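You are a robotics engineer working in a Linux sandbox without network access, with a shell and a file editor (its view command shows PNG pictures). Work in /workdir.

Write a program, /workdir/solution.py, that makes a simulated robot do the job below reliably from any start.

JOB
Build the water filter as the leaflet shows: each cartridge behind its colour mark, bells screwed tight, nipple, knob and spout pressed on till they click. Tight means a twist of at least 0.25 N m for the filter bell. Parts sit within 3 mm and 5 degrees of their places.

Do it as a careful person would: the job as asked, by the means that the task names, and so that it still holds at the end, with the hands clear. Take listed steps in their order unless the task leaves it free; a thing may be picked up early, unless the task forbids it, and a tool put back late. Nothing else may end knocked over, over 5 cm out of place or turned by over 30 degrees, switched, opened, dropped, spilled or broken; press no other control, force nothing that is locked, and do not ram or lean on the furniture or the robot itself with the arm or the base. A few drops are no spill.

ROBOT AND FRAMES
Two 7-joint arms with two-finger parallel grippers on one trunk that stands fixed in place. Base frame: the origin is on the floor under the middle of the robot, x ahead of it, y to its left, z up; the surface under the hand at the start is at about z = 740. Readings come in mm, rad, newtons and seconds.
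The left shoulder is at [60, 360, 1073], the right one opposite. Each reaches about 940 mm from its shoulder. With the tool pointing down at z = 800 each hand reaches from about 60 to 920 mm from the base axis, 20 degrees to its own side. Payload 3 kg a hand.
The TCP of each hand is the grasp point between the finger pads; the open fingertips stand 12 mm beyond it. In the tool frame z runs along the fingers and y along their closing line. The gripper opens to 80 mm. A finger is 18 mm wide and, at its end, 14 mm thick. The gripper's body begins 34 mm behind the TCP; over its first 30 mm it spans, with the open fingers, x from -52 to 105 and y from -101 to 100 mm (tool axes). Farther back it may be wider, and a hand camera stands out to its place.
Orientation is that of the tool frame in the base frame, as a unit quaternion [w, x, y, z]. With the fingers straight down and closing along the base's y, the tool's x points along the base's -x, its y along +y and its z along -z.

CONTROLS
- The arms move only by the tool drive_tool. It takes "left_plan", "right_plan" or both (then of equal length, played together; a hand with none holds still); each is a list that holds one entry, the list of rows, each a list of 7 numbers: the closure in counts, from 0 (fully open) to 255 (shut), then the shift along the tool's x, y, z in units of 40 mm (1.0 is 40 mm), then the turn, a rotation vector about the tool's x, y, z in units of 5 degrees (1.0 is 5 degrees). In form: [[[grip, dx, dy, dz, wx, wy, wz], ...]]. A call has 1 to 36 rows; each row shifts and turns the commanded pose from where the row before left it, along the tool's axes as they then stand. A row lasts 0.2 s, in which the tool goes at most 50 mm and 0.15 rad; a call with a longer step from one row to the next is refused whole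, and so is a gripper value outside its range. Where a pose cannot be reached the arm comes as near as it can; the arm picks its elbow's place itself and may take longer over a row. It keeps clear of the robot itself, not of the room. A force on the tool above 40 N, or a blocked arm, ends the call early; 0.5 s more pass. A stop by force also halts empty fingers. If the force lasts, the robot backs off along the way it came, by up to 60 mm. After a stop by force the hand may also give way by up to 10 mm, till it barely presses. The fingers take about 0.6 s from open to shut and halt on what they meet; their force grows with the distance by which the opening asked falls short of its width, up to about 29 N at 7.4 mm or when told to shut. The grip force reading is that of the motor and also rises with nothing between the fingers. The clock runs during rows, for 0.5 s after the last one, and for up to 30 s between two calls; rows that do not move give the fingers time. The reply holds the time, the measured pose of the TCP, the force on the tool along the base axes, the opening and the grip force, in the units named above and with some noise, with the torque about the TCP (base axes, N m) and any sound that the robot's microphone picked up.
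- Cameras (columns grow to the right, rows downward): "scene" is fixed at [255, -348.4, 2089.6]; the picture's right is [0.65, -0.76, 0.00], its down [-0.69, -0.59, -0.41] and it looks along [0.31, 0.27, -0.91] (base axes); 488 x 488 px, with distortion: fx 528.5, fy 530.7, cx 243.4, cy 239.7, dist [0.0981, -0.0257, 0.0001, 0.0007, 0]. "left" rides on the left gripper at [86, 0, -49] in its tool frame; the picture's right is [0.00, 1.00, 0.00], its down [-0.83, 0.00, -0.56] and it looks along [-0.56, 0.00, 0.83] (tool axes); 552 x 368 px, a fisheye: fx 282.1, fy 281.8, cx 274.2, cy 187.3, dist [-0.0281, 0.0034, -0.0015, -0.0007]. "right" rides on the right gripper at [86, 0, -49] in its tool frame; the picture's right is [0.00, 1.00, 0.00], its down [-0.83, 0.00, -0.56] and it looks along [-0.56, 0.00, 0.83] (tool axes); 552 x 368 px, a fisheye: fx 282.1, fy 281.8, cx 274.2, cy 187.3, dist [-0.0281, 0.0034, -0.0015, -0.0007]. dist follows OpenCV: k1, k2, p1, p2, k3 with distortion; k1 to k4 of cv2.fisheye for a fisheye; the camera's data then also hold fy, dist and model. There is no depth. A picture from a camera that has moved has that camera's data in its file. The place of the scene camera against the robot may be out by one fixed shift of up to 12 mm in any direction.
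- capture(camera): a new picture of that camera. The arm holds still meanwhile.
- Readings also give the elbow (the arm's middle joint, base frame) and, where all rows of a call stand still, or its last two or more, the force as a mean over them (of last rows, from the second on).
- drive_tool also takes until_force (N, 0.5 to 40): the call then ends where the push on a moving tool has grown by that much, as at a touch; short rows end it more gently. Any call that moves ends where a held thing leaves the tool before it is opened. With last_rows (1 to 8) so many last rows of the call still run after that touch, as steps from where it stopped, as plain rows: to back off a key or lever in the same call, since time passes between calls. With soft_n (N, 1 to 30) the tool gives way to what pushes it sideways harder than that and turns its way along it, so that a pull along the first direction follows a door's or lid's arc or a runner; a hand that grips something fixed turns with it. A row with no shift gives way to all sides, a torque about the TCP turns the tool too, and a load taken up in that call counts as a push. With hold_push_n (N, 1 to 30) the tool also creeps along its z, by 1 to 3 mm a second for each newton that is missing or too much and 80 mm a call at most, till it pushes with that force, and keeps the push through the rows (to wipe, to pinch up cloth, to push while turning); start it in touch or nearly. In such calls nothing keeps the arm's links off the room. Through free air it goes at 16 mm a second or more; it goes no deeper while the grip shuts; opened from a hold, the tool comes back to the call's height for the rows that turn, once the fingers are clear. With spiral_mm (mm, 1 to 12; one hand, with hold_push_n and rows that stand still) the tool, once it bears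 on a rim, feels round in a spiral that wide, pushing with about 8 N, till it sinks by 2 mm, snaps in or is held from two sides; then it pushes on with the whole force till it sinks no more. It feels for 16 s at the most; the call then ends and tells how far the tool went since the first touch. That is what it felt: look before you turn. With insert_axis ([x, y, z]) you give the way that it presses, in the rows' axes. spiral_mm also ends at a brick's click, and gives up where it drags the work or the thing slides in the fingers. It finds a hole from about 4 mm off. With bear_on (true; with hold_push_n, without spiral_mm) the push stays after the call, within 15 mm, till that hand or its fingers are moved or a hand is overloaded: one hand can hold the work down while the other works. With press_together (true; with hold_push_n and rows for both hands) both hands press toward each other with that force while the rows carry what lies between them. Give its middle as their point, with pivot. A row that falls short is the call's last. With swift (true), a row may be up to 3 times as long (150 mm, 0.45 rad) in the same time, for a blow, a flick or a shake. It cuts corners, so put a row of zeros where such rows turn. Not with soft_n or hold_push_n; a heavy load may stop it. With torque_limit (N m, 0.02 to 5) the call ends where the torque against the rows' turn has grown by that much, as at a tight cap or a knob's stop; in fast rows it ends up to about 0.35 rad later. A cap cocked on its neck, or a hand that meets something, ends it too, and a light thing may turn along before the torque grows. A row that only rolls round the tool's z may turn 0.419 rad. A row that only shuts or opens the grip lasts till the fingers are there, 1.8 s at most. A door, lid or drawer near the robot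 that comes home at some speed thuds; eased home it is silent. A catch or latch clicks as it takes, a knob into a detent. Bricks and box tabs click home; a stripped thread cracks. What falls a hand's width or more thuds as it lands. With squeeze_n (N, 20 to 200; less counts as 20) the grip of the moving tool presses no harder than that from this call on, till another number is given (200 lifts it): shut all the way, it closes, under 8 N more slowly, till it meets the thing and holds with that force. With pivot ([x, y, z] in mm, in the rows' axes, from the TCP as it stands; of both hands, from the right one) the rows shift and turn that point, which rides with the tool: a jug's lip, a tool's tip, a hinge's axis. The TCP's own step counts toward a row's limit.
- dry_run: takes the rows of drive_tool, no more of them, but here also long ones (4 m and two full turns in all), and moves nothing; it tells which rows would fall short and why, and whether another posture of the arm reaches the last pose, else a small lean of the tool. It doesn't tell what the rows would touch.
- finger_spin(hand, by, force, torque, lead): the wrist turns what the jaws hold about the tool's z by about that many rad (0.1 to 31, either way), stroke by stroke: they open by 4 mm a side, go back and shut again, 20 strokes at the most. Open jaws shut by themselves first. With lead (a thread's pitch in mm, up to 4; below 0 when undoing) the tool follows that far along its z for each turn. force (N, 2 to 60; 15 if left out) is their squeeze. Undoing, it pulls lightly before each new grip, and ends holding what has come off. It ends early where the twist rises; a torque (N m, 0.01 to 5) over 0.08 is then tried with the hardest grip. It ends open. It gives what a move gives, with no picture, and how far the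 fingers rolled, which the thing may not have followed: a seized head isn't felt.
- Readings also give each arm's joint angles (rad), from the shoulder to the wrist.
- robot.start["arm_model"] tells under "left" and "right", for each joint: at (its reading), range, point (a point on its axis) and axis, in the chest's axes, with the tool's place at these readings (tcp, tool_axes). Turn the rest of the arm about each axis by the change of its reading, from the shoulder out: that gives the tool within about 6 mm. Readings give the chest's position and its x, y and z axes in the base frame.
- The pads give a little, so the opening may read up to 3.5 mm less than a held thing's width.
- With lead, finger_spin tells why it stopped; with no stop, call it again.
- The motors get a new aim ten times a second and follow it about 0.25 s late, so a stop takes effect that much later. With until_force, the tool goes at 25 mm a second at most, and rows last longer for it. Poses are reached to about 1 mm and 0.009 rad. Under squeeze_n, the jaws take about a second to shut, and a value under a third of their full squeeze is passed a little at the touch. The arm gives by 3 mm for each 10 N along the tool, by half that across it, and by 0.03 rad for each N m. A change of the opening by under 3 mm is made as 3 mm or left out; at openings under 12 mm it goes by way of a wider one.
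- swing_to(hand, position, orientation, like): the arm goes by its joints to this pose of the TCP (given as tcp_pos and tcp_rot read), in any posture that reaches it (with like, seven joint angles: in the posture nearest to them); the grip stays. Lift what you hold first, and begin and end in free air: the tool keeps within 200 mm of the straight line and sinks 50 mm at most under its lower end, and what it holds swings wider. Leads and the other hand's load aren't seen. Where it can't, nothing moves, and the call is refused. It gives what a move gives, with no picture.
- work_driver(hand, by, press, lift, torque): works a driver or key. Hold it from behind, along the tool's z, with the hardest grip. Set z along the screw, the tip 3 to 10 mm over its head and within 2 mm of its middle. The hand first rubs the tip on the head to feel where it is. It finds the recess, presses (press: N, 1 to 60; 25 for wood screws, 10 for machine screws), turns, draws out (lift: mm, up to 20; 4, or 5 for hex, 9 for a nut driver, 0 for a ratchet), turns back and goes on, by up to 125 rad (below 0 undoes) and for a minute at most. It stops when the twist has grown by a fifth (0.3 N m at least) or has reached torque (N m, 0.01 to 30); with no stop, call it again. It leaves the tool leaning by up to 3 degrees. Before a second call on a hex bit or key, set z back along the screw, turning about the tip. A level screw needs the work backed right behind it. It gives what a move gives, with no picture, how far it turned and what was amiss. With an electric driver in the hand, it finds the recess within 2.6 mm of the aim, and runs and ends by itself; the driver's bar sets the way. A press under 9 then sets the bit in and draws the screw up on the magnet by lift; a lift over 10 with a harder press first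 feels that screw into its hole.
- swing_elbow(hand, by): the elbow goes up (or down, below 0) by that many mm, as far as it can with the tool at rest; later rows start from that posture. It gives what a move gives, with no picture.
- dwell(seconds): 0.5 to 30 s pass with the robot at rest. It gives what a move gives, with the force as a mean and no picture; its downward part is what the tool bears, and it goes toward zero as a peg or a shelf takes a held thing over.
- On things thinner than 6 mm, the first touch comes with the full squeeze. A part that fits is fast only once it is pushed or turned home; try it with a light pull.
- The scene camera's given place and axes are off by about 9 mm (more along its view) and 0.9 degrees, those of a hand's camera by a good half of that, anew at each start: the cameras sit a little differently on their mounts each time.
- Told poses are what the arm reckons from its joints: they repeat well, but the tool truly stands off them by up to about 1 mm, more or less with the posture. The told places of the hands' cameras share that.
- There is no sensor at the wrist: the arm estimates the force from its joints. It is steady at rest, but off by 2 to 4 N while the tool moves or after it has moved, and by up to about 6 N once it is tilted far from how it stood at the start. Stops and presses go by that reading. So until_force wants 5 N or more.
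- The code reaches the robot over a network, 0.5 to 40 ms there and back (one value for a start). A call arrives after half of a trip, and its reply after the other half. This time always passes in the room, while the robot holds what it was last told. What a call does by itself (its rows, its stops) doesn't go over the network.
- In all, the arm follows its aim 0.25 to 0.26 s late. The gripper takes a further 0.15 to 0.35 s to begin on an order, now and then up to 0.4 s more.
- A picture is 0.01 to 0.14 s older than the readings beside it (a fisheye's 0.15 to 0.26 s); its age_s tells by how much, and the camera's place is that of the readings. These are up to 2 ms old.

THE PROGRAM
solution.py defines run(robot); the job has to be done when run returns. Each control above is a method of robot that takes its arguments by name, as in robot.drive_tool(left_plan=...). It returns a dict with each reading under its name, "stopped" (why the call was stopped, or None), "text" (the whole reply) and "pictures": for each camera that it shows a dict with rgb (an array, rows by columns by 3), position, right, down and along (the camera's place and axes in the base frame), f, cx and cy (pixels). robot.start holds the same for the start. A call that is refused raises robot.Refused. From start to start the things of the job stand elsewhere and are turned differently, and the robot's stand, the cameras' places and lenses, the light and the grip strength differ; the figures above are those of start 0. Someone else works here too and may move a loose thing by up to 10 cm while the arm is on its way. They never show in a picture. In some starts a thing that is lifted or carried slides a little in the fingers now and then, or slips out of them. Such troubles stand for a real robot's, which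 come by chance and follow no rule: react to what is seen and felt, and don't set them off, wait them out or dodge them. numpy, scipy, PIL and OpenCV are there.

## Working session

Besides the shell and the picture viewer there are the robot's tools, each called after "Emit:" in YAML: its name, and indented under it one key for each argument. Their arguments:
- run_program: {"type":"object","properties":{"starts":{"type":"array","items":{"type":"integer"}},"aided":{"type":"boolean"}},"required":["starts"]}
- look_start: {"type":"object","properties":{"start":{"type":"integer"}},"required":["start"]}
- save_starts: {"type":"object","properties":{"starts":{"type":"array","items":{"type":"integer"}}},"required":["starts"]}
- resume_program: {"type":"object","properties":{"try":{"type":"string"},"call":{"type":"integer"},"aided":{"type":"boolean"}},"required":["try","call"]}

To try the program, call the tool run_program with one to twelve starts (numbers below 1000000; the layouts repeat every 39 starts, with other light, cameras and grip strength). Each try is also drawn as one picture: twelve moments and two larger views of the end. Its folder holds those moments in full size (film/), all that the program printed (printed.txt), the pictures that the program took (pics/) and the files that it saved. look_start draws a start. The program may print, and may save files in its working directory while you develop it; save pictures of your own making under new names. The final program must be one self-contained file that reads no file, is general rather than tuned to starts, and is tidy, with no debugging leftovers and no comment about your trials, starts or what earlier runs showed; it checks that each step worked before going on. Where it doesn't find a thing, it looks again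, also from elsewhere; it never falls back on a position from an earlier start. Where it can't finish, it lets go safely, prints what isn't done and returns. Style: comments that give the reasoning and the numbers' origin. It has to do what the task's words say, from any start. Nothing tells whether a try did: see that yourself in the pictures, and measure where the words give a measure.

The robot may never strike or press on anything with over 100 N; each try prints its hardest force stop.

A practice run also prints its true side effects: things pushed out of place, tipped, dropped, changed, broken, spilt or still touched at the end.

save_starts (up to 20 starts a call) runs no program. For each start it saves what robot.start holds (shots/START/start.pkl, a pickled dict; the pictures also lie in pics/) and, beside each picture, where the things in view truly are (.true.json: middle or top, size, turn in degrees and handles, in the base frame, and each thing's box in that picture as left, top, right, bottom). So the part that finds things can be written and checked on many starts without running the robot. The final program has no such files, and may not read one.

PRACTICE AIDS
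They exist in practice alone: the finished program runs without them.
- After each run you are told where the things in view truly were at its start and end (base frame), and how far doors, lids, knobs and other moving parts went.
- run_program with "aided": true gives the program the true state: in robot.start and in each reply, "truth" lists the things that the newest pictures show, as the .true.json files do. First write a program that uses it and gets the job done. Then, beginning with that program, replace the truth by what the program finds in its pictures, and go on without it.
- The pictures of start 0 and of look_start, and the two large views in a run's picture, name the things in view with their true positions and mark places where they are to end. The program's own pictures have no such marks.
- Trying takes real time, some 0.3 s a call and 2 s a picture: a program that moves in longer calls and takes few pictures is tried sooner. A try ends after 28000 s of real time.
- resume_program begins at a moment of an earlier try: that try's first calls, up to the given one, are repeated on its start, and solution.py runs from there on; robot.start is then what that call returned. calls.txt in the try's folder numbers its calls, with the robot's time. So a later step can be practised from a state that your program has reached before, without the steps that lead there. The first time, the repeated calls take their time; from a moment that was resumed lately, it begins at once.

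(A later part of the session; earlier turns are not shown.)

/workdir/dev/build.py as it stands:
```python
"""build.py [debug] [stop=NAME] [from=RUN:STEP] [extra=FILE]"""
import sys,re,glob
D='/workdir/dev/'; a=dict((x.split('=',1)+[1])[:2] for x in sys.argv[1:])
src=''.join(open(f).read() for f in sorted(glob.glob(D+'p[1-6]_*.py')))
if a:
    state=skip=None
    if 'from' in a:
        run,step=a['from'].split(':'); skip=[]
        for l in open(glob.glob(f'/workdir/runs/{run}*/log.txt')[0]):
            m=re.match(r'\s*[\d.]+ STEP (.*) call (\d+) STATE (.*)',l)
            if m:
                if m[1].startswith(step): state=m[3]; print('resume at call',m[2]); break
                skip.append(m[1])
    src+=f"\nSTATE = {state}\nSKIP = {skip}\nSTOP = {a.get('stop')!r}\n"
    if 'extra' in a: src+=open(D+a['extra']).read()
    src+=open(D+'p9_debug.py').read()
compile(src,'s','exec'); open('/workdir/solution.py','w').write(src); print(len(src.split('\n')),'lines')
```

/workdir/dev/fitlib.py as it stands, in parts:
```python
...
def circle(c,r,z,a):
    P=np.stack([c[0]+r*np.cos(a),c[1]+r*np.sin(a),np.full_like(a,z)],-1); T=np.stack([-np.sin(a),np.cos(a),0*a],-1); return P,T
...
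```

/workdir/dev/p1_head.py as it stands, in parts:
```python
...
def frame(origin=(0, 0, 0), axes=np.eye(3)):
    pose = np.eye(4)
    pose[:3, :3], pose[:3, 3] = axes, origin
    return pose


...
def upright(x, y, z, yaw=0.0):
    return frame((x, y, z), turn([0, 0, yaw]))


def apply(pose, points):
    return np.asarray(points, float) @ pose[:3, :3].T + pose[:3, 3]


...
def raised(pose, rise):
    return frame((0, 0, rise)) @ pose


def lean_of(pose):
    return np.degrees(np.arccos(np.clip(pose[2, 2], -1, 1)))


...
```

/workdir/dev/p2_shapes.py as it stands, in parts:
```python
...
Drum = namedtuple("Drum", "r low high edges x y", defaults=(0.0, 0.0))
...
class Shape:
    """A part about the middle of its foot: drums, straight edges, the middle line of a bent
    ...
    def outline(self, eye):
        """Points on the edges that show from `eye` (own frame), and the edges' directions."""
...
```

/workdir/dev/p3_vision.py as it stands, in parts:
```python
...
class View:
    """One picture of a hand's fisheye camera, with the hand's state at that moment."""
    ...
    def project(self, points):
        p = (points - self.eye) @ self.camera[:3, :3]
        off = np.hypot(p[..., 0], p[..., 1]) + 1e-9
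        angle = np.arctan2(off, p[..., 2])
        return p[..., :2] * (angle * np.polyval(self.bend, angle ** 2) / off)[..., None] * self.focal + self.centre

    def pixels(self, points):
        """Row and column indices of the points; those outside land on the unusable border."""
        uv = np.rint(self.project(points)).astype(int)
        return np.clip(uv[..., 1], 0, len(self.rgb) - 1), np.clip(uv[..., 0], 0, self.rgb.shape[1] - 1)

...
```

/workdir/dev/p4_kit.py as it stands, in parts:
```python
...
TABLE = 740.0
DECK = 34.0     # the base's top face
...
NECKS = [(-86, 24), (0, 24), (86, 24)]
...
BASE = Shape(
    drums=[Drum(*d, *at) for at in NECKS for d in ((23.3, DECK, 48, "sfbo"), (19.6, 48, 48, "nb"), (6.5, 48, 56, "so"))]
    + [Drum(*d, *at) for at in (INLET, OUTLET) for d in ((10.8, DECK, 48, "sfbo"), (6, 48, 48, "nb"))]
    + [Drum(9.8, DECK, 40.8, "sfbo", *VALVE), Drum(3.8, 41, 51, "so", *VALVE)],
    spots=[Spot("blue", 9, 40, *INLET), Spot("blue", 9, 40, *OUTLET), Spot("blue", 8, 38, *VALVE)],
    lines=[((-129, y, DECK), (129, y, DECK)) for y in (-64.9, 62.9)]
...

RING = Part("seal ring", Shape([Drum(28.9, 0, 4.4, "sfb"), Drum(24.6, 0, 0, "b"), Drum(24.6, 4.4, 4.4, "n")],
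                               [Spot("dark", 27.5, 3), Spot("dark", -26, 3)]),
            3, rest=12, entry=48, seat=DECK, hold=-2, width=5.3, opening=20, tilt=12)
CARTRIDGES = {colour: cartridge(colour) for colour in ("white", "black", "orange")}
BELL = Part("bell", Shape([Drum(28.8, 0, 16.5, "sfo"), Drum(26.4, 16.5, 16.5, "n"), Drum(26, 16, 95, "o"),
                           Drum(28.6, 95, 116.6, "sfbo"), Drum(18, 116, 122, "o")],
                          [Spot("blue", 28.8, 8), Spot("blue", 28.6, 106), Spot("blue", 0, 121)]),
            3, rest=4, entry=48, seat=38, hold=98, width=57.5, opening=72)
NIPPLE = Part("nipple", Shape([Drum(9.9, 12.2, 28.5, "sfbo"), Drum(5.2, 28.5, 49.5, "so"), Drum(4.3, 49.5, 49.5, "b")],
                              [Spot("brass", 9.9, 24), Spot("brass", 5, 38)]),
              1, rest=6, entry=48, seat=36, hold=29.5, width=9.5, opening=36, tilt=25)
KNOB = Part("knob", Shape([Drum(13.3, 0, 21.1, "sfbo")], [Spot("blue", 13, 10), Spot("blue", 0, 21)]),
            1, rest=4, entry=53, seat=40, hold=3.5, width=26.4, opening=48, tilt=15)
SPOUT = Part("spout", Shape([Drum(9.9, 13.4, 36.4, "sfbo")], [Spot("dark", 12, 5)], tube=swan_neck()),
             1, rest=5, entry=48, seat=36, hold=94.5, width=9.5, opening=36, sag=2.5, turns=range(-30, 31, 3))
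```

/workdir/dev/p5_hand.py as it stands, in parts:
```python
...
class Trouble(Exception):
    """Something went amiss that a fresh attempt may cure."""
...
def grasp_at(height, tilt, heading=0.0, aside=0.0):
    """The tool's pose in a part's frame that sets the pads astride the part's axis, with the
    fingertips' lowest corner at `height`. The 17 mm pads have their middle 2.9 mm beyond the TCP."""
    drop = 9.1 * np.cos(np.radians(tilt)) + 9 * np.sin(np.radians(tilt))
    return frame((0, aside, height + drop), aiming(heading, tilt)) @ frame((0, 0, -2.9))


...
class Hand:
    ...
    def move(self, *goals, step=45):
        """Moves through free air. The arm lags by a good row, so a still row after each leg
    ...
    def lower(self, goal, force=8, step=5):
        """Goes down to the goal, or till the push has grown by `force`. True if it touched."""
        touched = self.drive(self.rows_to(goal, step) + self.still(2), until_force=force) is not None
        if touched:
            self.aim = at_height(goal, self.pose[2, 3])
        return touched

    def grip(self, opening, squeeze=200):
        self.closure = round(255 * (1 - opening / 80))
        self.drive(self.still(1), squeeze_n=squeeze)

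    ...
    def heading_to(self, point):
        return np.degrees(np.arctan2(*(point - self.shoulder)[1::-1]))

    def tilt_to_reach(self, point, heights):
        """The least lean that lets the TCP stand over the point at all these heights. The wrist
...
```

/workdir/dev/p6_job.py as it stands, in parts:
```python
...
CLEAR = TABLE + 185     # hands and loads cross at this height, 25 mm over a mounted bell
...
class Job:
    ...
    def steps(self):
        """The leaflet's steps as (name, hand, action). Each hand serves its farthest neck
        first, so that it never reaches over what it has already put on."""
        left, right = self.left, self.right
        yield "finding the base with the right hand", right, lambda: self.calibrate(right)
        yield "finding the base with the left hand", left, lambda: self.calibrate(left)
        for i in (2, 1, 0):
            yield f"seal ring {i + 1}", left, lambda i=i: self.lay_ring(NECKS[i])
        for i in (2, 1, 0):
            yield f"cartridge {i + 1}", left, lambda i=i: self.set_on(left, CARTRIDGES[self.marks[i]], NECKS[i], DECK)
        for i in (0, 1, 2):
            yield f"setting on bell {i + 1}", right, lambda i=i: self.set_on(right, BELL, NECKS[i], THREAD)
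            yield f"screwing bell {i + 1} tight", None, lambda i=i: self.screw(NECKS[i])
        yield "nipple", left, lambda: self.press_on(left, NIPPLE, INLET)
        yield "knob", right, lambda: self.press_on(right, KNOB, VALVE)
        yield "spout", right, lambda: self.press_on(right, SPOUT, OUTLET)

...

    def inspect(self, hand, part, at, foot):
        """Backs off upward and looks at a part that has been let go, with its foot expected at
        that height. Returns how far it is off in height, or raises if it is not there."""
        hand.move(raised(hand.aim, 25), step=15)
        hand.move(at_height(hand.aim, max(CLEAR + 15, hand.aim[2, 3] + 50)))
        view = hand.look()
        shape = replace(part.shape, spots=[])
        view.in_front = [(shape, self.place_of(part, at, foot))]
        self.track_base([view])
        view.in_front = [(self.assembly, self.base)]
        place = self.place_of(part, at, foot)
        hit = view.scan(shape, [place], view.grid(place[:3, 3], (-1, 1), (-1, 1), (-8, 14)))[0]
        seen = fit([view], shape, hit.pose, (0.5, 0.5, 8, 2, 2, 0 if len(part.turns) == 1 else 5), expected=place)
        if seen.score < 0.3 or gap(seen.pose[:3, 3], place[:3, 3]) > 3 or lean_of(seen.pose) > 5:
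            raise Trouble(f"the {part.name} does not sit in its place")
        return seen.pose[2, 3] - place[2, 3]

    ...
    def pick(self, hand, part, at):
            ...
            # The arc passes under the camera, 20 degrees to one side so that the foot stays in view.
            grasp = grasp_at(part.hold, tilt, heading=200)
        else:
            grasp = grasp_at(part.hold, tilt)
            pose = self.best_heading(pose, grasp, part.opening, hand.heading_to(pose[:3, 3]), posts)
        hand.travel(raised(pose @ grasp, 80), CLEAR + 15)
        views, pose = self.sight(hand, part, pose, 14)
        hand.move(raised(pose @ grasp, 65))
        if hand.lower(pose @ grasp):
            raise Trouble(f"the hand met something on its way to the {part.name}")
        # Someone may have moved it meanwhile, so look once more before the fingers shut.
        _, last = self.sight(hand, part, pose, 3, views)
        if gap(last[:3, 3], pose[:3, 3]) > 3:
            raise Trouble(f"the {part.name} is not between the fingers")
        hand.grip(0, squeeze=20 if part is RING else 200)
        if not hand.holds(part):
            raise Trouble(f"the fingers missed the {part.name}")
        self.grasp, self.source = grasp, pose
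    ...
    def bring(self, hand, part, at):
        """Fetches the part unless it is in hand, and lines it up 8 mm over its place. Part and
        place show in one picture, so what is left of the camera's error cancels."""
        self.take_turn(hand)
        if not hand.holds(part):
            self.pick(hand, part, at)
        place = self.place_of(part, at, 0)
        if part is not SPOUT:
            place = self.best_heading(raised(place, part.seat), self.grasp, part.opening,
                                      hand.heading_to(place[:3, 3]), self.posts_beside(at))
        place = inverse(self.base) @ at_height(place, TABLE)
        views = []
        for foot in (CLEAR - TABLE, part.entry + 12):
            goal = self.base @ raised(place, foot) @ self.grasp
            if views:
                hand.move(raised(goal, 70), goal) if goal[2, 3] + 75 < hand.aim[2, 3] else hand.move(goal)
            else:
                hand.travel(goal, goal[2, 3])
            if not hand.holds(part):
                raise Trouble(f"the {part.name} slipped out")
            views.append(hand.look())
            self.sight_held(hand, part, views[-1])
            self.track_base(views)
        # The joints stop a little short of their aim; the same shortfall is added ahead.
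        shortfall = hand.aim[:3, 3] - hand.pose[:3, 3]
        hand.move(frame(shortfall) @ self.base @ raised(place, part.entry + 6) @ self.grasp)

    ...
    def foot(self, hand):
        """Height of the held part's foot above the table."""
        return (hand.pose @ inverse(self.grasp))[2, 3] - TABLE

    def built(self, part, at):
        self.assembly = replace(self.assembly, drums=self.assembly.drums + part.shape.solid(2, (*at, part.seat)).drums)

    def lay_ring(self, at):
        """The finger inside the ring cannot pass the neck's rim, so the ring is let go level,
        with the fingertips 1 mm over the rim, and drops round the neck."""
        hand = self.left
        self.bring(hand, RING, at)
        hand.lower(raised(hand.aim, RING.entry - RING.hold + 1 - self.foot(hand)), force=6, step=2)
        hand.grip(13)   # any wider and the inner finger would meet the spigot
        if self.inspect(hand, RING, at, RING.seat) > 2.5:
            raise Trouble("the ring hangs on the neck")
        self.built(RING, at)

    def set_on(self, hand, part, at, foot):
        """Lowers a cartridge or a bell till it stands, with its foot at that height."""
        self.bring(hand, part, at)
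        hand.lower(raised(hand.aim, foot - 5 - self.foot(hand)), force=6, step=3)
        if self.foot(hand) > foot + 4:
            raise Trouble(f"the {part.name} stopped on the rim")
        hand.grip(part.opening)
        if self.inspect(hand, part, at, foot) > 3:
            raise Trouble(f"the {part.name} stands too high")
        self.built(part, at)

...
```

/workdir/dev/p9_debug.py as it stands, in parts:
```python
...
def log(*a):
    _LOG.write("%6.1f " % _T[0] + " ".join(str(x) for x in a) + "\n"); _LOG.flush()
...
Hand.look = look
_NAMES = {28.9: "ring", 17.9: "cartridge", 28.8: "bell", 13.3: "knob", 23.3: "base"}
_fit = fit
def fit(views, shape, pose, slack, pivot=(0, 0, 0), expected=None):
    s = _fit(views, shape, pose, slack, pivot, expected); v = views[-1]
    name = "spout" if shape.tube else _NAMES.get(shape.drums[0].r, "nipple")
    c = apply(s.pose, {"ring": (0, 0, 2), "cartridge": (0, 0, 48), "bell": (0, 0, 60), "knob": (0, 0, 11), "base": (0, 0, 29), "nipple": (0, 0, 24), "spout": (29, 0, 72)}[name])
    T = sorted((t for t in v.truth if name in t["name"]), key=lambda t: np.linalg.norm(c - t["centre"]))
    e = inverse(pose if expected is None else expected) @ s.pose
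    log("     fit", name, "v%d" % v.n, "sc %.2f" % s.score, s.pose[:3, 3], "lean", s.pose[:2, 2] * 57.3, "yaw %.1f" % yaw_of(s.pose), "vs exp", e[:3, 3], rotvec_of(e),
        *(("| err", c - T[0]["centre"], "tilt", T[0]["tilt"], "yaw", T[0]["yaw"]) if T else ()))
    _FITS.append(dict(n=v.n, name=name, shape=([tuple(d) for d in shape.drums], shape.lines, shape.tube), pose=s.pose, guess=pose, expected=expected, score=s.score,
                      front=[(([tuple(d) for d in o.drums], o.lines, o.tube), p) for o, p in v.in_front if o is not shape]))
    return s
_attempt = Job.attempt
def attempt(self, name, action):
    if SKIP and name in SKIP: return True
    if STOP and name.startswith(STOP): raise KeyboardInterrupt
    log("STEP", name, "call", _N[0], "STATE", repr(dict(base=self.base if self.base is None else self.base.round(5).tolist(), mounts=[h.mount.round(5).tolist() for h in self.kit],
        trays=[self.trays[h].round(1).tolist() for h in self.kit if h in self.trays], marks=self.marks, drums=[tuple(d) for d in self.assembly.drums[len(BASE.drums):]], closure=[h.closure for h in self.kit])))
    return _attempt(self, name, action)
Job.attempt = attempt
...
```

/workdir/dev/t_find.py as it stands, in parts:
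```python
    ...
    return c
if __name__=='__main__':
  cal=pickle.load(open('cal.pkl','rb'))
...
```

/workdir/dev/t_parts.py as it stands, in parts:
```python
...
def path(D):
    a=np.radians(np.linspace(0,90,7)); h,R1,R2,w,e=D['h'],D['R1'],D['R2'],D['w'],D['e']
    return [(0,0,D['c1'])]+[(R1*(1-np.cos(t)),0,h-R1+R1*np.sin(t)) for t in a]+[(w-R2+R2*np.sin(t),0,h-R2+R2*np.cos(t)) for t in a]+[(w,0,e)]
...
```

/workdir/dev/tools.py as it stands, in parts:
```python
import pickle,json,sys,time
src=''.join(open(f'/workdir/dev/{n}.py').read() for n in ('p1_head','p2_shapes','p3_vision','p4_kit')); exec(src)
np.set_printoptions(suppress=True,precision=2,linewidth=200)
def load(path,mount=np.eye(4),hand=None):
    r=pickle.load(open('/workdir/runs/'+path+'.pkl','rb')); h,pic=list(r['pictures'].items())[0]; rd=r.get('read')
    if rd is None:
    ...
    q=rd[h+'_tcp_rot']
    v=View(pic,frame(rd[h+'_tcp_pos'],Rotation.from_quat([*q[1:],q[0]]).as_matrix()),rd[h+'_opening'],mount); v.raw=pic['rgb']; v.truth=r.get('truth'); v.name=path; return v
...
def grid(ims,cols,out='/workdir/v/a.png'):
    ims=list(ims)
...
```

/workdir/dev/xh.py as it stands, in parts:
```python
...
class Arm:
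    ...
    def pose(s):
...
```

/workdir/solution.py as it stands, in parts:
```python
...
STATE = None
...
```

```bash
cd /workdir; cat > dev/lg.sh <<'E'
#!/bin/bash
# lg.sh RUN FROM TO(time) [grep]
awk -v a=$2 -v b=$3 '$1+0>=a && $1+0<=b' /workdir/runs/$1*/log.txt | sed 's/ STATE .*//; s/  */ /g; s/\[ /[/g; s/ \]/]/g; s/stopped in row \([0-9]*\) ([a-z]* hand): the force on the tool changed.*/TOUCH row \1/' | grep -E "${4:-.}" | cut -c1-${W:-230}
E
chmod +x dev/lg.sh; dev/lg.sh 017_start1/ 36 70; dev/lg.sh 017_start13 40 110 "fit|STEP|PRINT|TOUCH"
cat > dev/show.py <<'E'
"""show.py RUN [n ...|a-b] : overlays of the fits in these views"""
import sys; sys.path.insert(0,'/workdir/dev')
from tools import *
import glob
def dbg(run): return pickle.load(open(glob.glob(f'/workdir/runs/{run}*/debug.pkl')[0],'rb'))
def mk(s): return Shape([Drum(*d) for d in s[0]],[],s[1],s[2])
def view(D,n,mount=None):
    d=D['views'][n]; pic=dict(d['pic']); pic['rgb']=cv2.imdecode(pic['rgb'],1); v=View(pic,d['tool'],d['opening'],d['mount'] if mount is None else mount); v.raw=pic['rgb']; v.truth=d['truth']; v.n=n; return v
def overlay(D,n,sc,box=None,only=None):
    v=view(D,n); im=(255*(v.raw[:,:,::-1]/255.)**.7).astype(np.uint8); im=cv2.resize(im,None,fx=sc,fy=sc,interpolation=cv2.INTER_CUBIC); c=None
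    for f in D['fits']:
        if f['n']!=n: continue
        v.in_front=[(mk(s),p) for s,p in f['front']]; P,_=v.outline(mk(f['shape']),f['pose']); W=apply(f['pose'],P); W=W[v.usable[v.pixels(W)]>0]; uv=(v.project(W)+.5)*sc-.5
        if f['name']!='base' and len(uv): c=(uv.min(0)+uv.max(0))/2
        for u,w in uv: cv2.circle(im,(int(round(u*8)),int(round(w*8))),5,(0,255,0) if f['name']=='base' else (0,0,255),-1,cv2.LINE_AA,3)
    if box: im=cv2.getRectSubPix(im,box,tuple(float(int(x)) for x in (c if c is not None else np.array(im.shape[1::-1])/2)))
    im=np.ascontiguousarray(im[::-1,::-1]); cv2.putText(im,str(n),(5,20),0,.7,(255,0,255),2); return im
if __name__=='__main__':
    o=dict(a.split('=') for a in sys.argv[1:] if '=' in a); ims=[]
    for a in sys.argv[1:]:
        if '=' in a: continue
        if 'start' in a: D=dbg(a); continue
        lo,hi=(map(int,a.split('-')) if '-' in a else (int(a),int(a)))
        ims+=[overlay(D,n,float(o.get('sc',.9)),eval(o['box']) if 'box' in o else None) for n in D['views'] if lo<=n<=hi]
    grid(ims,int(o.get('cols',3)))
E
```

```text
 45.1 fit ring v31 sc 0.61 [673.69 448.92 751.75] lean [0. 0.] yaw -6.1 vs exp [-0.28 -0.18 -0.25] [-0. 0. -0.] | err [0.69 -0.08 -0.25] tilt 0 yaw -93.0
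 49.8 fit ring v34 sc 0.40 [673.69 448.74 752.12] lean [0. 0.] yaw -6.1 vs exp [-1.86 -0.87 0.37] [-0. 0. 0.] | err [0.69 -0.26 0.12] tilt 0 yaw -93.0
 57.9 fit ring v38 sc 0.83 [788.6 -70.93 926.04] lean [-1.19 -0.05] yaw -30.5 vs exp [2.8 -0.7 1.66] [0.67 -0.9 -0.] | err [1.56 -0.93 0.04] tilt 2 yaw -117.0
 57.9 fit base v38 sc 0.85 [760.08 16.74 740.45] lean [-0. 0.] yaw -89.0 vs exp [0.37 -1.11 0.45] [0. -0. 0.05] | err [-0.92 -0.26 0.45] tilt 0 yaw -89.0
 60.1 fit ring v40 sc 0.68 [786.06 -68.71 799.31] lean [-0.58 0.01] yaw -30.5 vs exp [0.57 0.12 -0.05] [0.13 -0.46 0.] | err [2.04 -0.7 0.31] tilt 1 yaw -117.0
 60.1 fit base v40 sc 0.69 [760.31 16.83 740.5] lean [0. 0.] yaw -88.9 vs exp [-0.1 -0.38 0.5] [-0. -0. 0.12] | err [-0.69 -0.17 0.5] tilt 0 yaw -89.0
 67.2 fit base v46 sc 0.88 [759.92 16.69 740.2] lean [-0. 0.] yaw -89.0 vs exp [0.14 -0.39 0.2] [0. -0. -0.13] | err [-1.08 -0.31 0.2] tilt 0 yaw -89.0
 67.2 fit ring v46 sc 0.97 [785.83 -69.16 774.93] lean [1.24 -0.22] yaw -179.0 vs exp [-0.47 0.26 0.93] [-0.24 -1.24 0.] | err [-1.13 -0.17 0.93] tilt 0 yaw -116.0
 67.2 STEP seal ring 2 call 46
 74.0 fit ring v51 sc 0.60 [668.45 360.55 751.39] lean [0. -0.] yaw -2.0 vs exp [-0.01 -0.36 -0.61] [0. 0. -0.] | err [0.45 -0.45 -0.61] tilt 0 yaw -93.0
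 78.7 fit ring v54 sc 0.44 [668.47 360.82 751.97] lean [0. -0.] yaw -2.0 vs exp [-1.41 -0.76 0.58] [0. 0. 0.] | err [0.47 -0.18 -0.03] tilt 0 yaw -93.0
 85.9 fit ring v58 sc 0.85 [785.39 14.7 926.16] lean [-0.48 0.89] yaw -35.5 vs exp [2.27 -0.73 1.46] [-0.49 -1.1 0.] | err [1.37 -1.26 0.16] tilt 2 yaw -125.0
 85.9 fit base v58 sc 0.82 [761.25 17.18 740.55] lean [-0. 0.] yaw -89.0 vs exp [-0.51 -0.83 0.55] [0. -0. 0.09] | err [0.25 0.18 0.55] tilt 0 yaw -89.0
 88.1 fit ring v60 sc 0.71 [785.87 17.49 799.7] lean [-0.29 0.25] yaw -35.4 vs exp [0.01 0.14 0.18] [-0.03 -0.35 0.] | err [1.86 -0.5 -0.3] tilt 1 yaw -125.0
 88.1 fit base v60 sc 0.75 [761.53 17.05 740.53] lean [-0. 0.] yaw -89.0 vs exp [-0.45 -0.28 0.53] [-0. 0. -0.01] | err [0.53 0.05 0.53] tilt 0 yaw -89.0
 90.9 #62 l [768.6 -2.6 802.8] hd-35 tl11 e [0.82 -0.41 1.83] [-0.11 -0.22 -0.13] F [0.2, -0.4, 0.1] o 5.4 g 20.5 ["TOUCH row 3
 95.4 fit base v66 sc 0.86 [760.43 16.97 740.02] lean [-0. 0.] yaw -89.1 vs exp [0.08 0.01 0.02] [-0. -0. -0.1] | err [-0.57 -1.03 0.02] tilt 0 yaw -89.0
 95.4 fit ring v66 sc 0.93 [784.26 17.44 782.06] lean [-4.24 1.25] yaw -179.0 vs exp [0.17 -0.07 8.06] [1.32 4.22 -0.] | err [-0.89 -0.52 2.06] tilt 12 yaw -124.0
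 95.4 PRINT seal ring 2: the ring hangs on the neck
 102.0 fit ring v71 sc 0.46 [663.73 272.73 751.68] lean [0. -0.] yaw -7.1 vs exp [-0.26 0.13 -0.32] [0. 0. -0.] | err [0.73 -0.27 -0.32] tilt 0 yaw -93.0
 106.6 #73 l [668.8 299.4 763.8] hd-7 tl12 e [2.38 0.1 0.51] [0.17 -0.09 -0.07] F [-1.0, 0.8, 1.2] o 20.5 g 0.4 ["TOUCH row 14
 106.6 PRINT seal ring 2: the hand met something on its way to the seal ringawk: fatal: cannot open file `/workdir/runs/017_start1/*/log.txt' for reading: No such file or directory
```

```bash
cd /workdir; sed -i 's#runs/$1\*/log#runs/$1/log#' dev/lg.sh; sed -i "s#runs/{run}\*/#runs/{run}/#" dev/show.py dev/build.py;  dev/lg.sh 017_start1 36 70; dev/lg.sh 017_start13 78 95; python3 dev/show.py 017_start1 28-46 017_start13 60 66 71
```

```text
 37.1 #25 l [590.4 6.8 860.1] hd-17 tl22 e [-0.48 -1.03 0.1] [-0.01 0.22 0.14] F [0.77, 0.69, -0.24] o 80.1 g 0.0 
 37.1 fit base v26 sc 0.75 [641.63 -21.18 738.08] lean [0.05 0.45] yaw -95.8 vs exp [0.4 1.76 -1.92] [-0.01 -0.45 0.2] | err [-6.34 5.05 -1.92] tilt 0 yaw -96.0
 37.1 STEP seal ring 3 call 26
 39.2 #27 l [590.4 6.9 860.] hd-17 tl22 e [-0.48 -0.93 0.] [-0.01 0.22 0.14] F [0.73, 0.71, -0.76] o 19.7 g 0.0 
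 42.2 #28 l [577.5 292.5 1060.] hd0 tl0 e [-0.55 -0.16 0.] [0.11 -0.23 0.] F [0.31, 0.1, -1.04] o 19.7 g 0.1 
 45.1 #30 l [584.9 373.4 843.5] hd-8 tl12 e [-0.45 -0.44 -0.11] [-0.06 -0.19 0.] F [0.42, 1.71, 0.29] o 19.7 g 0.0 
 45.1 fit ring v31 sc 0.57 [592.9 399.95 751.78] lean [0. 0.] yaw -8.3 vs exp [-0.39 -0.29 -0.22] [-0. 0. -0.] | err [-0.1 0.95 -0.22] tilt 0 yaw -98.0
 46.4 #32 l [587.7 373.2 828.2] hd-8 tl12 e [-0.75 -0.41 -0.19] [-0.06 -0.19 0.] F [0.77, 1.16, -1.19] o 19.7 g 0.0 
 49.9 #33 l [588. 372.4 763.7] hd-8 tl12 e [-0.45 -1.21 0.31] [-0.06 -0.08 0.] F [0.26, 1.3, -0.56] o 19.7 g 0.0 
 49.9 fit ring v34 sc 0.40 [593.16 399.99 752.13] lean [0. -0.] yaw -8.3 vs exp [-1.54 -0.65 0.35] [0. 0. -0.] | err [0.16 0.99 0.13] tilt 0 yaw -98.0
 52.5 #35 l [588. 372.4 763.7] hd-8 tl12 e [-0.45 -1.21 0.31] [-0.06 -0.08 0.] F [0.2, 1.25, -0.55] o 5.3 g 21.4 
 54.1 #36 l [588.5 372.4 788.2] hd-8 tl12 e [0.05 -1.21 -0.19] [-0.06 -0.08 0.] F [1.78, -0.53, -0.87] o 5.3 g 21.2 
 58.4 #37 l [646.9 -134.8 936.8] hd-38 tl12 e [-0.59 -1.24 0.19] [-0.09 -0.22 0.27] F [0.92, 1.43, -0.13] o 5.3 g 21.5 
 58.4 fit ring v38 sc 0.84 [665.46 -114.44 926.66] lean [0.99 -0.53] yaw -37.8 vs exp [1.55 0.75 1.43] [-0.25 1.34 -0.] | err [1.49 0.54 0.66] tilt 1 yaw -127.0
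 58.4 fit base v38 sc 0.88 [647.13 -24.96 740.04] lean [-0. 0.] yaw -95.4 vs exp [-0.06 -0.23 0.04] [0. -0. -0.05] | err [-0.87 1.04 0.04] tilt 0 yaw -96.0
 60.6 #39 l [643.3 -134. 810.4] hd-38 tl13 e [-0.86 -1.01 0.39] [-0.03 -0.05 -0.07] F [1.87, 0.9, -0.25] o 5.3 g 22.0 
 60.6 fit ring v40 sc 0.68 [662.2 -113.85 800.33] lean [0.01 -0.04] yaw -38.2 vs exp [0.01 0.02 -0.07] [0.01 0.09 -0.] | err [1.2 1.14 0.33] tilt 1 yaw -127.0
 60.6 fit base v40 sc 0.61 [647.49 -24.96 740.1] lean [0. 0.] yaw -95.1 vs exp [0.08 -0.89 0.1] [-0. -0. 0.29] | err [-0.51 1.04 0.1] tilt 0 yaw -96.0
 62.2 #41 l [645.5 -132.9 803.4] hd-38 tl14 e [-0.38 -0.91 -0.28] [-0.16 -0.03 0.1] F [1.35, 1.15, 0.47] o 5.3 g 21.5 
 63.5 #42 l [645.5 -132.7 802.] hd-38 tl14 e [-0.38 -0.71 0.59] [-0.16 -0.03 0.1] F [0.94, 1.14, 1.62] o 5.3 g 21.3 
 65.1 #43 l [644.8 -133.4 802.] hd-38 tl13 e [-1.08 -1.41 0.59] [-0.01 0.04 0.11] F [0.26, -0.18, 0.77] o 12.9 g 0.1 
 66.5 #44 l [644.9 -132.8 826.6] hd-38 tl14 e [-0.98 -0.81 0.19] [-0.16 -0.03 0.1] F [2.21, 2.08, -1.5] o 13.3 g 0.0 
 68.0 #45 l [645.2 -132.8 940.6] hd-38 tl14 e [-0.68 -0.81 0.6] [-0.16 -0.03 0.1] F [1.17, 1.37, -1.23] o 13.3 g 0.0 
 68.0 fit base v46 sc 0.89 [647.11 -24.79 740.18] lean [0. 0.] yaw -95.2 vs exp [-0.13 -0.39 0.18] [0. -0. -0.12] | err [-0.89 1.21 0.18] tilt 0 yaw -96.0
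 68.0 fit ring v46 sc 0.76 [663.5 -112.41 781.99] lean [0.77 1.38] yaw 174.8 vs exp [-0.25 -0.22 7.99] [1.44 -0.64 -0.] | err [-0.47 0.64 0.99] tilt 15 yaw -126.0
 68.0 PRINT seal ring 3: the ring hangs on the neck
 69.2 #47 l [645.2 -132.8 940.5] hd-38 tl14 e [-0.68 -0.81 0.5] [-0.16 -0.03 0.1] F [1.29, 1.24, -1.46] o 20.2 g 0.0 
 78.7 #53 l [667.7 333.5 763.] hd-2 tl12 e [0.81 -0.39 -0.] [-0.02 0.05 0.09] F [0.16, 0.82, 1.35] o 20.5 g 0.0 
 78.7 fit ring v54 sc 0.44 [668.47 360.82 751.97] lean [0. -0.] yaw -2.0 vs exp [-1.41 -0.76 0.58] [0. 0. 0.] | err [0.47 -0.18 -0.03] tilt 0 yaw -93.0
 80.8 #55 l [668.6 333.9 763.1] hd-2 tl12 e [1.71 0.01 0.1] [-0.02 0.05 0.09] F [-0.04, 0.86, 1.52] o 5.4 g 20.8 
 82.3 #56 l [667.9 333.8 788.1] hd-2 tl12 e [1.01 -0.09 0.1] [-0.02 0.05 0.09] F [-2.48, 0.41, 0.74] o 5.4 g 20.4 
 85.9 #57 l [768. -4.8 936.3] hd-35 tl12 e [0.02 -0.46 -0.31] [0.15 0.14 -0.13] F [-0.26, 0.8, 0.77] o 5.4 g 20.0 
 85.9 fit ring v58 sc 0.85 [785.39 14.7 926.16] lean [-0.48 0.89] yaw -35.5 vs exp [2.27 -0.73 1.46] [-0.49 -1.1 0.] | err [1.37 -1.26 0.16] tilt 2 yaw -125.0
 85.9 fit base v58 sc 0.82 [761.25 17.18 740.55] lean [-0. 0.] yaw -89.0 vs exp [-0.51 -0.83 0.55] [0. -0. 0.09] | err [0.25 0.18 0.55] tilt 0 yaw -89.0
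 88.1 #59 l [768.5 -2.3 809.5] hd-35 tl11 e [0.48 -0.19 -0.48] [-0.03 -0.02 -0.14] F [0.48, 0.64, 0.37] o 5.4 g 20.3 
 88.1 fit ring v60 sc 0.71 [785.87 17.49 799.7] lean [-0.29 0.25] yaw -35.4 vs exp [0.01 0.14 0.18] [-0.03 -0.35 0.] | err [1.86 -0.5 -0.3] tilt 1 yaw -125.0
 88.1 fit base v60 sc 0.75 [761.53 17.05 740.53] lean [-0. 0.] yaw -89.0 vs exp [-0.45 -0.28 0.53] [-0. 0. -0.01] | err [0.53 0.05 0.53] tilt 0 yaw -89.0
 89.7 #61 l [768.6 -2.5 804.1] hd-35 tl11 e [0.82 -0.31 -0.17] [-0.25 -0.29 -0.14] F [0.55, -0.1, -0.15] o 5.4 g 20.6 
 90.9 #62 l [768.6 -2.6 802.8] hd-35 tl11 e [0.82 -0.41 1.83] [-0.11 -0.22 -0.13] F [0.2, -0.4, 0.1] o 5.4 g 20.5 ["TOUCH row 3
 92.5 #63 l [768.5 -2.9 803.] hd-35 tl11 e [0.72 -0.71 0.2] [-0.25 -0.29 -0.14] F [-0.91, -0.68, 0.3] o 12.2 g 0.1 
 93.8 #64 l [768.2 -2.7 827.6] hd-35 tl11 e [0.42 -0.51 -0.2] [-0.25 -0.29 -0.14] F [-0.85, 0.78, 1.98] o 12.4 g 0.0 
```

View /workdir/v/a.png

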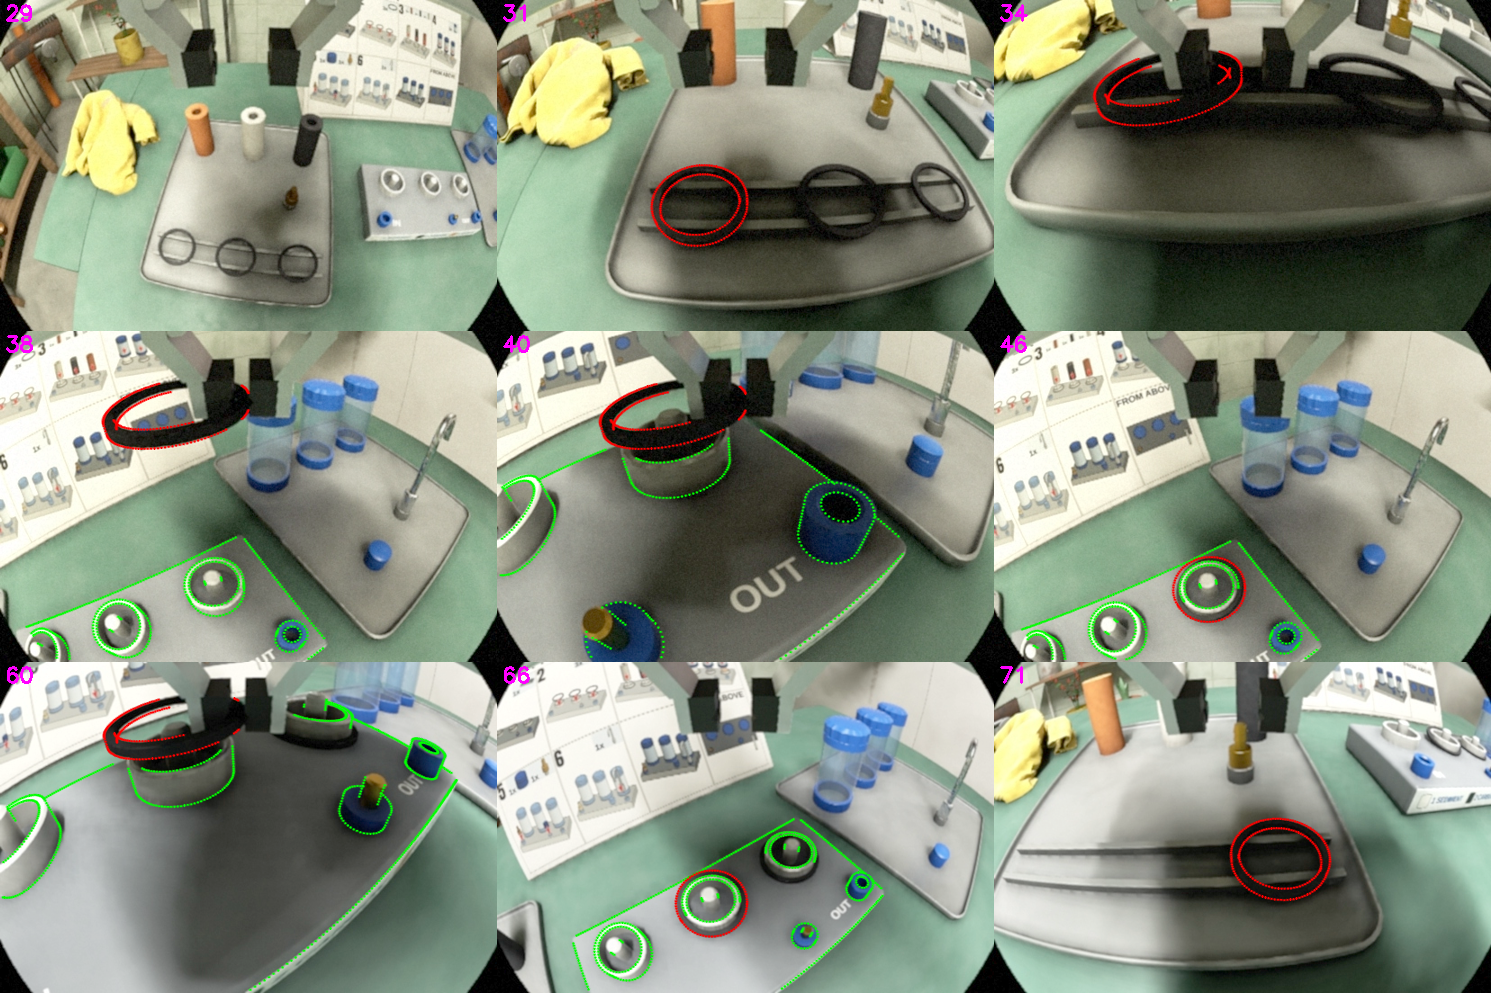

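```bash
cd /workdir; python3 dev/show.py 017_start1 38 40 017_start13 38 40 58 60 sc=3.5 "box=(740,380)" cols=2
```

```text
(no output)
```

View /workdir/v/a.png

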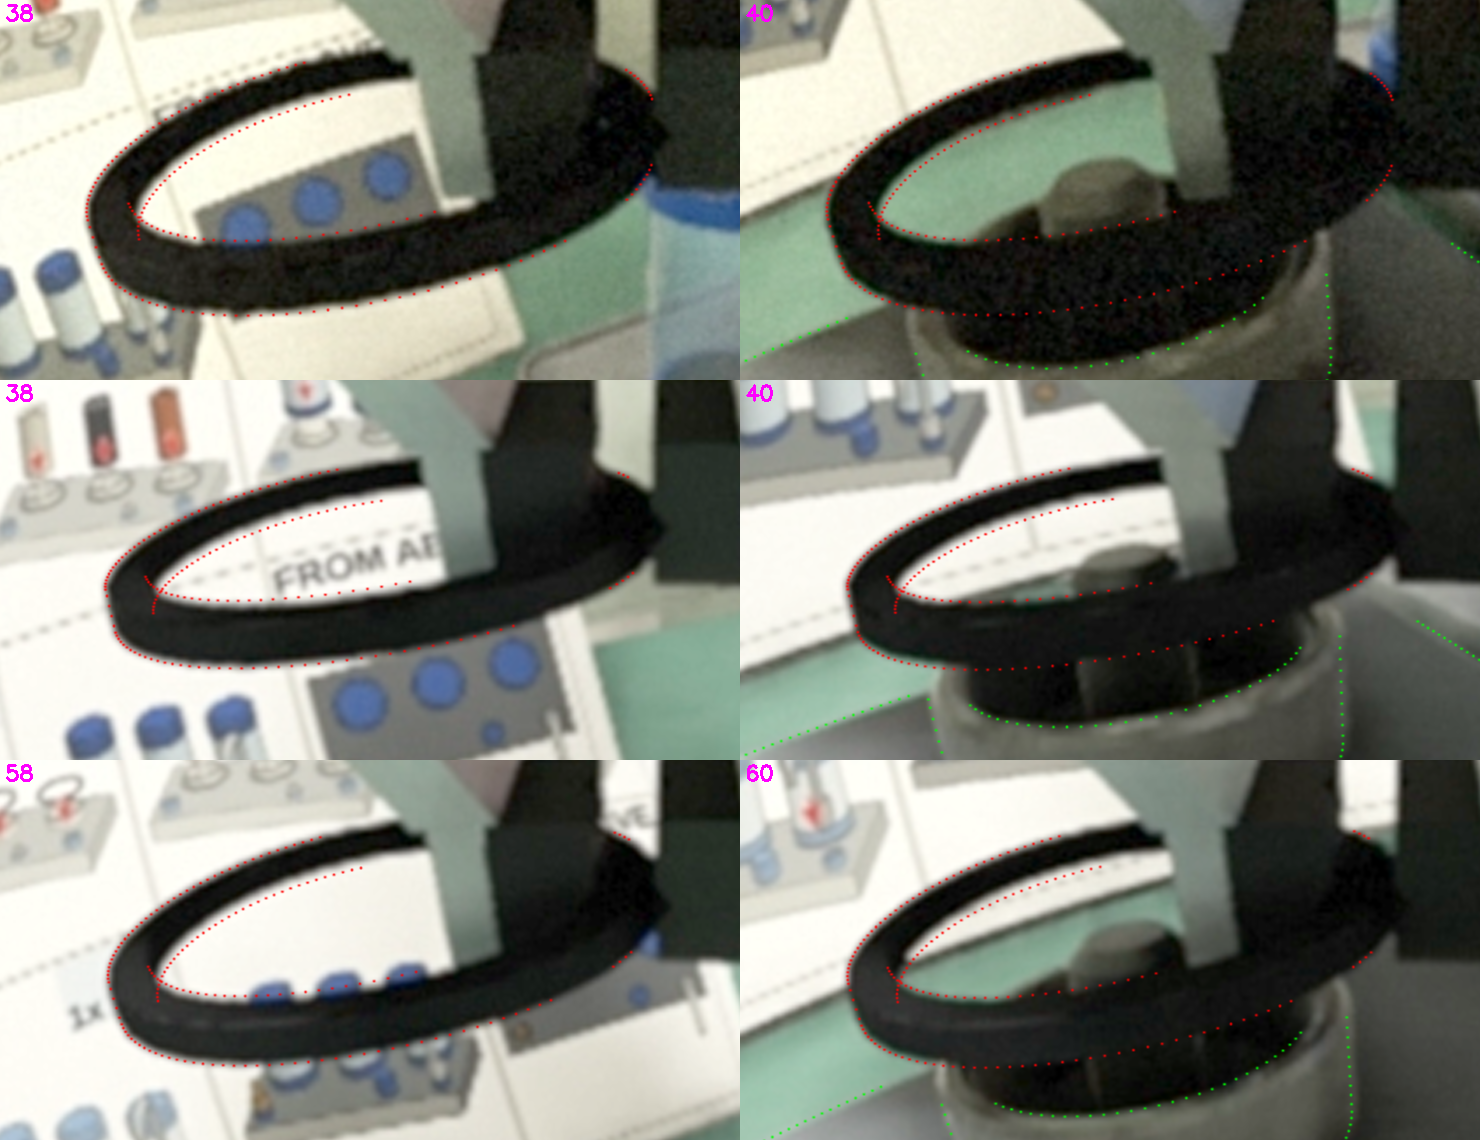

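```bash
cd /workdir/dev; python3 - <<'E'
s=open('p4_kit.py').read()
s=s.replace('''Shape([Drum(28.9, 0, 4.4, "sfb"), Drum(24.6, 0, 0, "b"), Drum(24.6, 4.4, 4.4, "n")],''','''Shape([Drum(28.6, 0.2, 3.8, "sfb"), Drum(25.2, 0.2, 0.2, "b"), Drum(25.2, 3.8, 3.8, "n")],''').replace("hold=-2,","hold=-1.5,")
open('p4_kit.py','w').write(s)
s=open('p9_debug.py').read()
s=s.replace('_NAMES = {28.9: "ring", 17.9: "cartridge", 28.8: "bell", 13.3: "knob", 23.3: "base"}','_NAMES = {BASE.drums[0]: "base", CARTRIDGES["white"].shape.drums[0]: "cartridge", **{p.shape.drums[0]: p.name.split()[-1] for p in (RING, BELL, KNOB, NIPPLE, SPOUT)}}').replace('name = "spout" if shape.tube else _NAMES.get(shape.drums[0].r, "nipple")','name = _NAMES[shape.drums[0]]')
s=s.replace("    return _attempt(self, name, action)","    return _attempt(self, name, action) or GO_ON")
open('p9_debug.py','w').write(s)
s=open('build.py').read()
s=s.replace('''STOP = {a.get('stop')!r}\\n"''','''STOP = {a.get('stop')!r}\\nGO_ON = {'goon' in a}\\nATTEMPTS = {a.get('attempts','ATTEMPTS')}\\n"''')
open('build.py','w').write(s)
s=open('p6_job.py').read()
s=s.replace('''lambda i=i: self.lay_ring(NECKS[i])
''','''lambda i=i: self.drop_ring(NECKS[i])
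            yield f"seating seal ring {i + 1}", left, lambda i=i: self.seat_ring(NECKS[i])
''')
a=s.index('    def lay_ring'); b=s.index('    def set_on')
s=s[:a]+'''    def drop_ring(self, at):
        """The finger inside the ring cannot pass the neck's rim, so the ring is let go level,
        with the fingertips just over the rim, and drops round the neck."""
        hand = self.left
        self.bring(hand, RING, at)
        hand.lower(raised(hand.aim, RING.entry + 4 - self.foot(hand)), force=6, step=2)
        hand.grip(13)   # any wider and the inner finger would meet the spigot
        self.excess = self.inspect(hand, RING, at, RING.seat, lean=20)

    def seat_ring(self, at):
        """A ring that has wedged askew is pushed down by both fingertips, astride the neck."""
        hand = self.left
        if self.excess > 2.5:
            hand.grip(51)
            spot = apply(self.base, (*at, 0))
            tilt = hand.tilt_to_reach(spot, (TABLE + DECK + 15, CLEAR + 15))
            goal = upright(*spot[:2], TABLE + DECK, hand.heading_to(spot)) @ grasp_at(2, tilt)
            hand.move(raised(goal, 60), raised(goal, 24))
            hand.lower(frame(hand.shortfall()) @ goal, force=10, step=2)
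            self.excess = self.inspect(hand, RING, at, RING.seat, lean=20)
            if self.excess > 2.5:
                raise Trouble("the ring still hangs on the neck")
        self.built(RING, at)

'''+s[b:]
s=s.replace("def inspect(self, hand, part, at, foot):","def inspect(self, hand, part, at, foot, lean=5):").replace("lean_of(seen.pose) > 5:","lean_of(seen.pose) > lean:")
s=s.replace('''        # The joints stop a little short of their aim; the same shortfall is added ahead.
        shortfall = hand.aim[:3, 3] - hand.pose[:3, 3]
        hand.move(frame(shortfall) @''','''        hand.move(frame(hand.shortfall()) @''')
s=s.replace('''        if hand.lower(pose @ grasp):
''','''        hand.lower(frame(hand.shortfall()) @ pose @ grasp)
        if hand.pose[2, 3] > (pose @ grasp)[2, 3] + 2:
''')
open('p6_job.py','w').write(s)
s=open('p5_hand.py').read()
s=s.replace('''    def grip(self''','''    def shortfall(self):
        """The joints stop up to a millimetre beside their aim, and much the same on the next
        short move down. Adding this to the goal makes up for it."""
        return (self.aim[:3, 3] - self.pose[:3, 3]) * (1, 1, 0)

    def grip(self''')
open('p5_hand.py','w').write(s)
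E
python3 build.py debug goon attempts=2; ./lg.sh 017_start13 100 108
```

```text
1000 lines
 102.0 #70 l [667.1 299.1 842.2] hd-7 tl12 e [1.82 -0.04 -1.41] [0.05 -0.09 -0.08] F [-0.18, -0.29, -0.56] o 20.5 g 0.0 
 102.0 fit ring v71 sc 0.46 [663.73 272.73 751.68] lean [0. -0.] yaw -7.1 vs exp [-0.26 0.13 -0.32] [0. 0. -0.] | err [0.73 -0.27 -0.32] tilt 0 yaw -93.0
 103.2 #72 l [667.9 298.8 826.5] hd-7 tl12 e [1.48 -0.5 -1.79] [0.05 -0.09 -0.08] F [-0.26, -0.15, -0.02] o 20.5 g 0.0 
 106.6 #73 l [668.8 299.4 763.8] hd-7 tl12 e [2.38 0.1 0.51] [0.17 -0.09 -0.07] F [-1.0, 0.8, 1.2] o 20.5 g 0.4 ["TOUCH row 14
 106.6 PRINT seal ring 2: the hand met something on its way to the seal ring
 107.9 #74 l [668.5 299.2 793.9] hd-7 tl12 e [2.08 -0.1 0.1] [0.05 -0.09 -0.08] F [-1.5, 1.1, -0.3] o 20.5 g 0.1 
```

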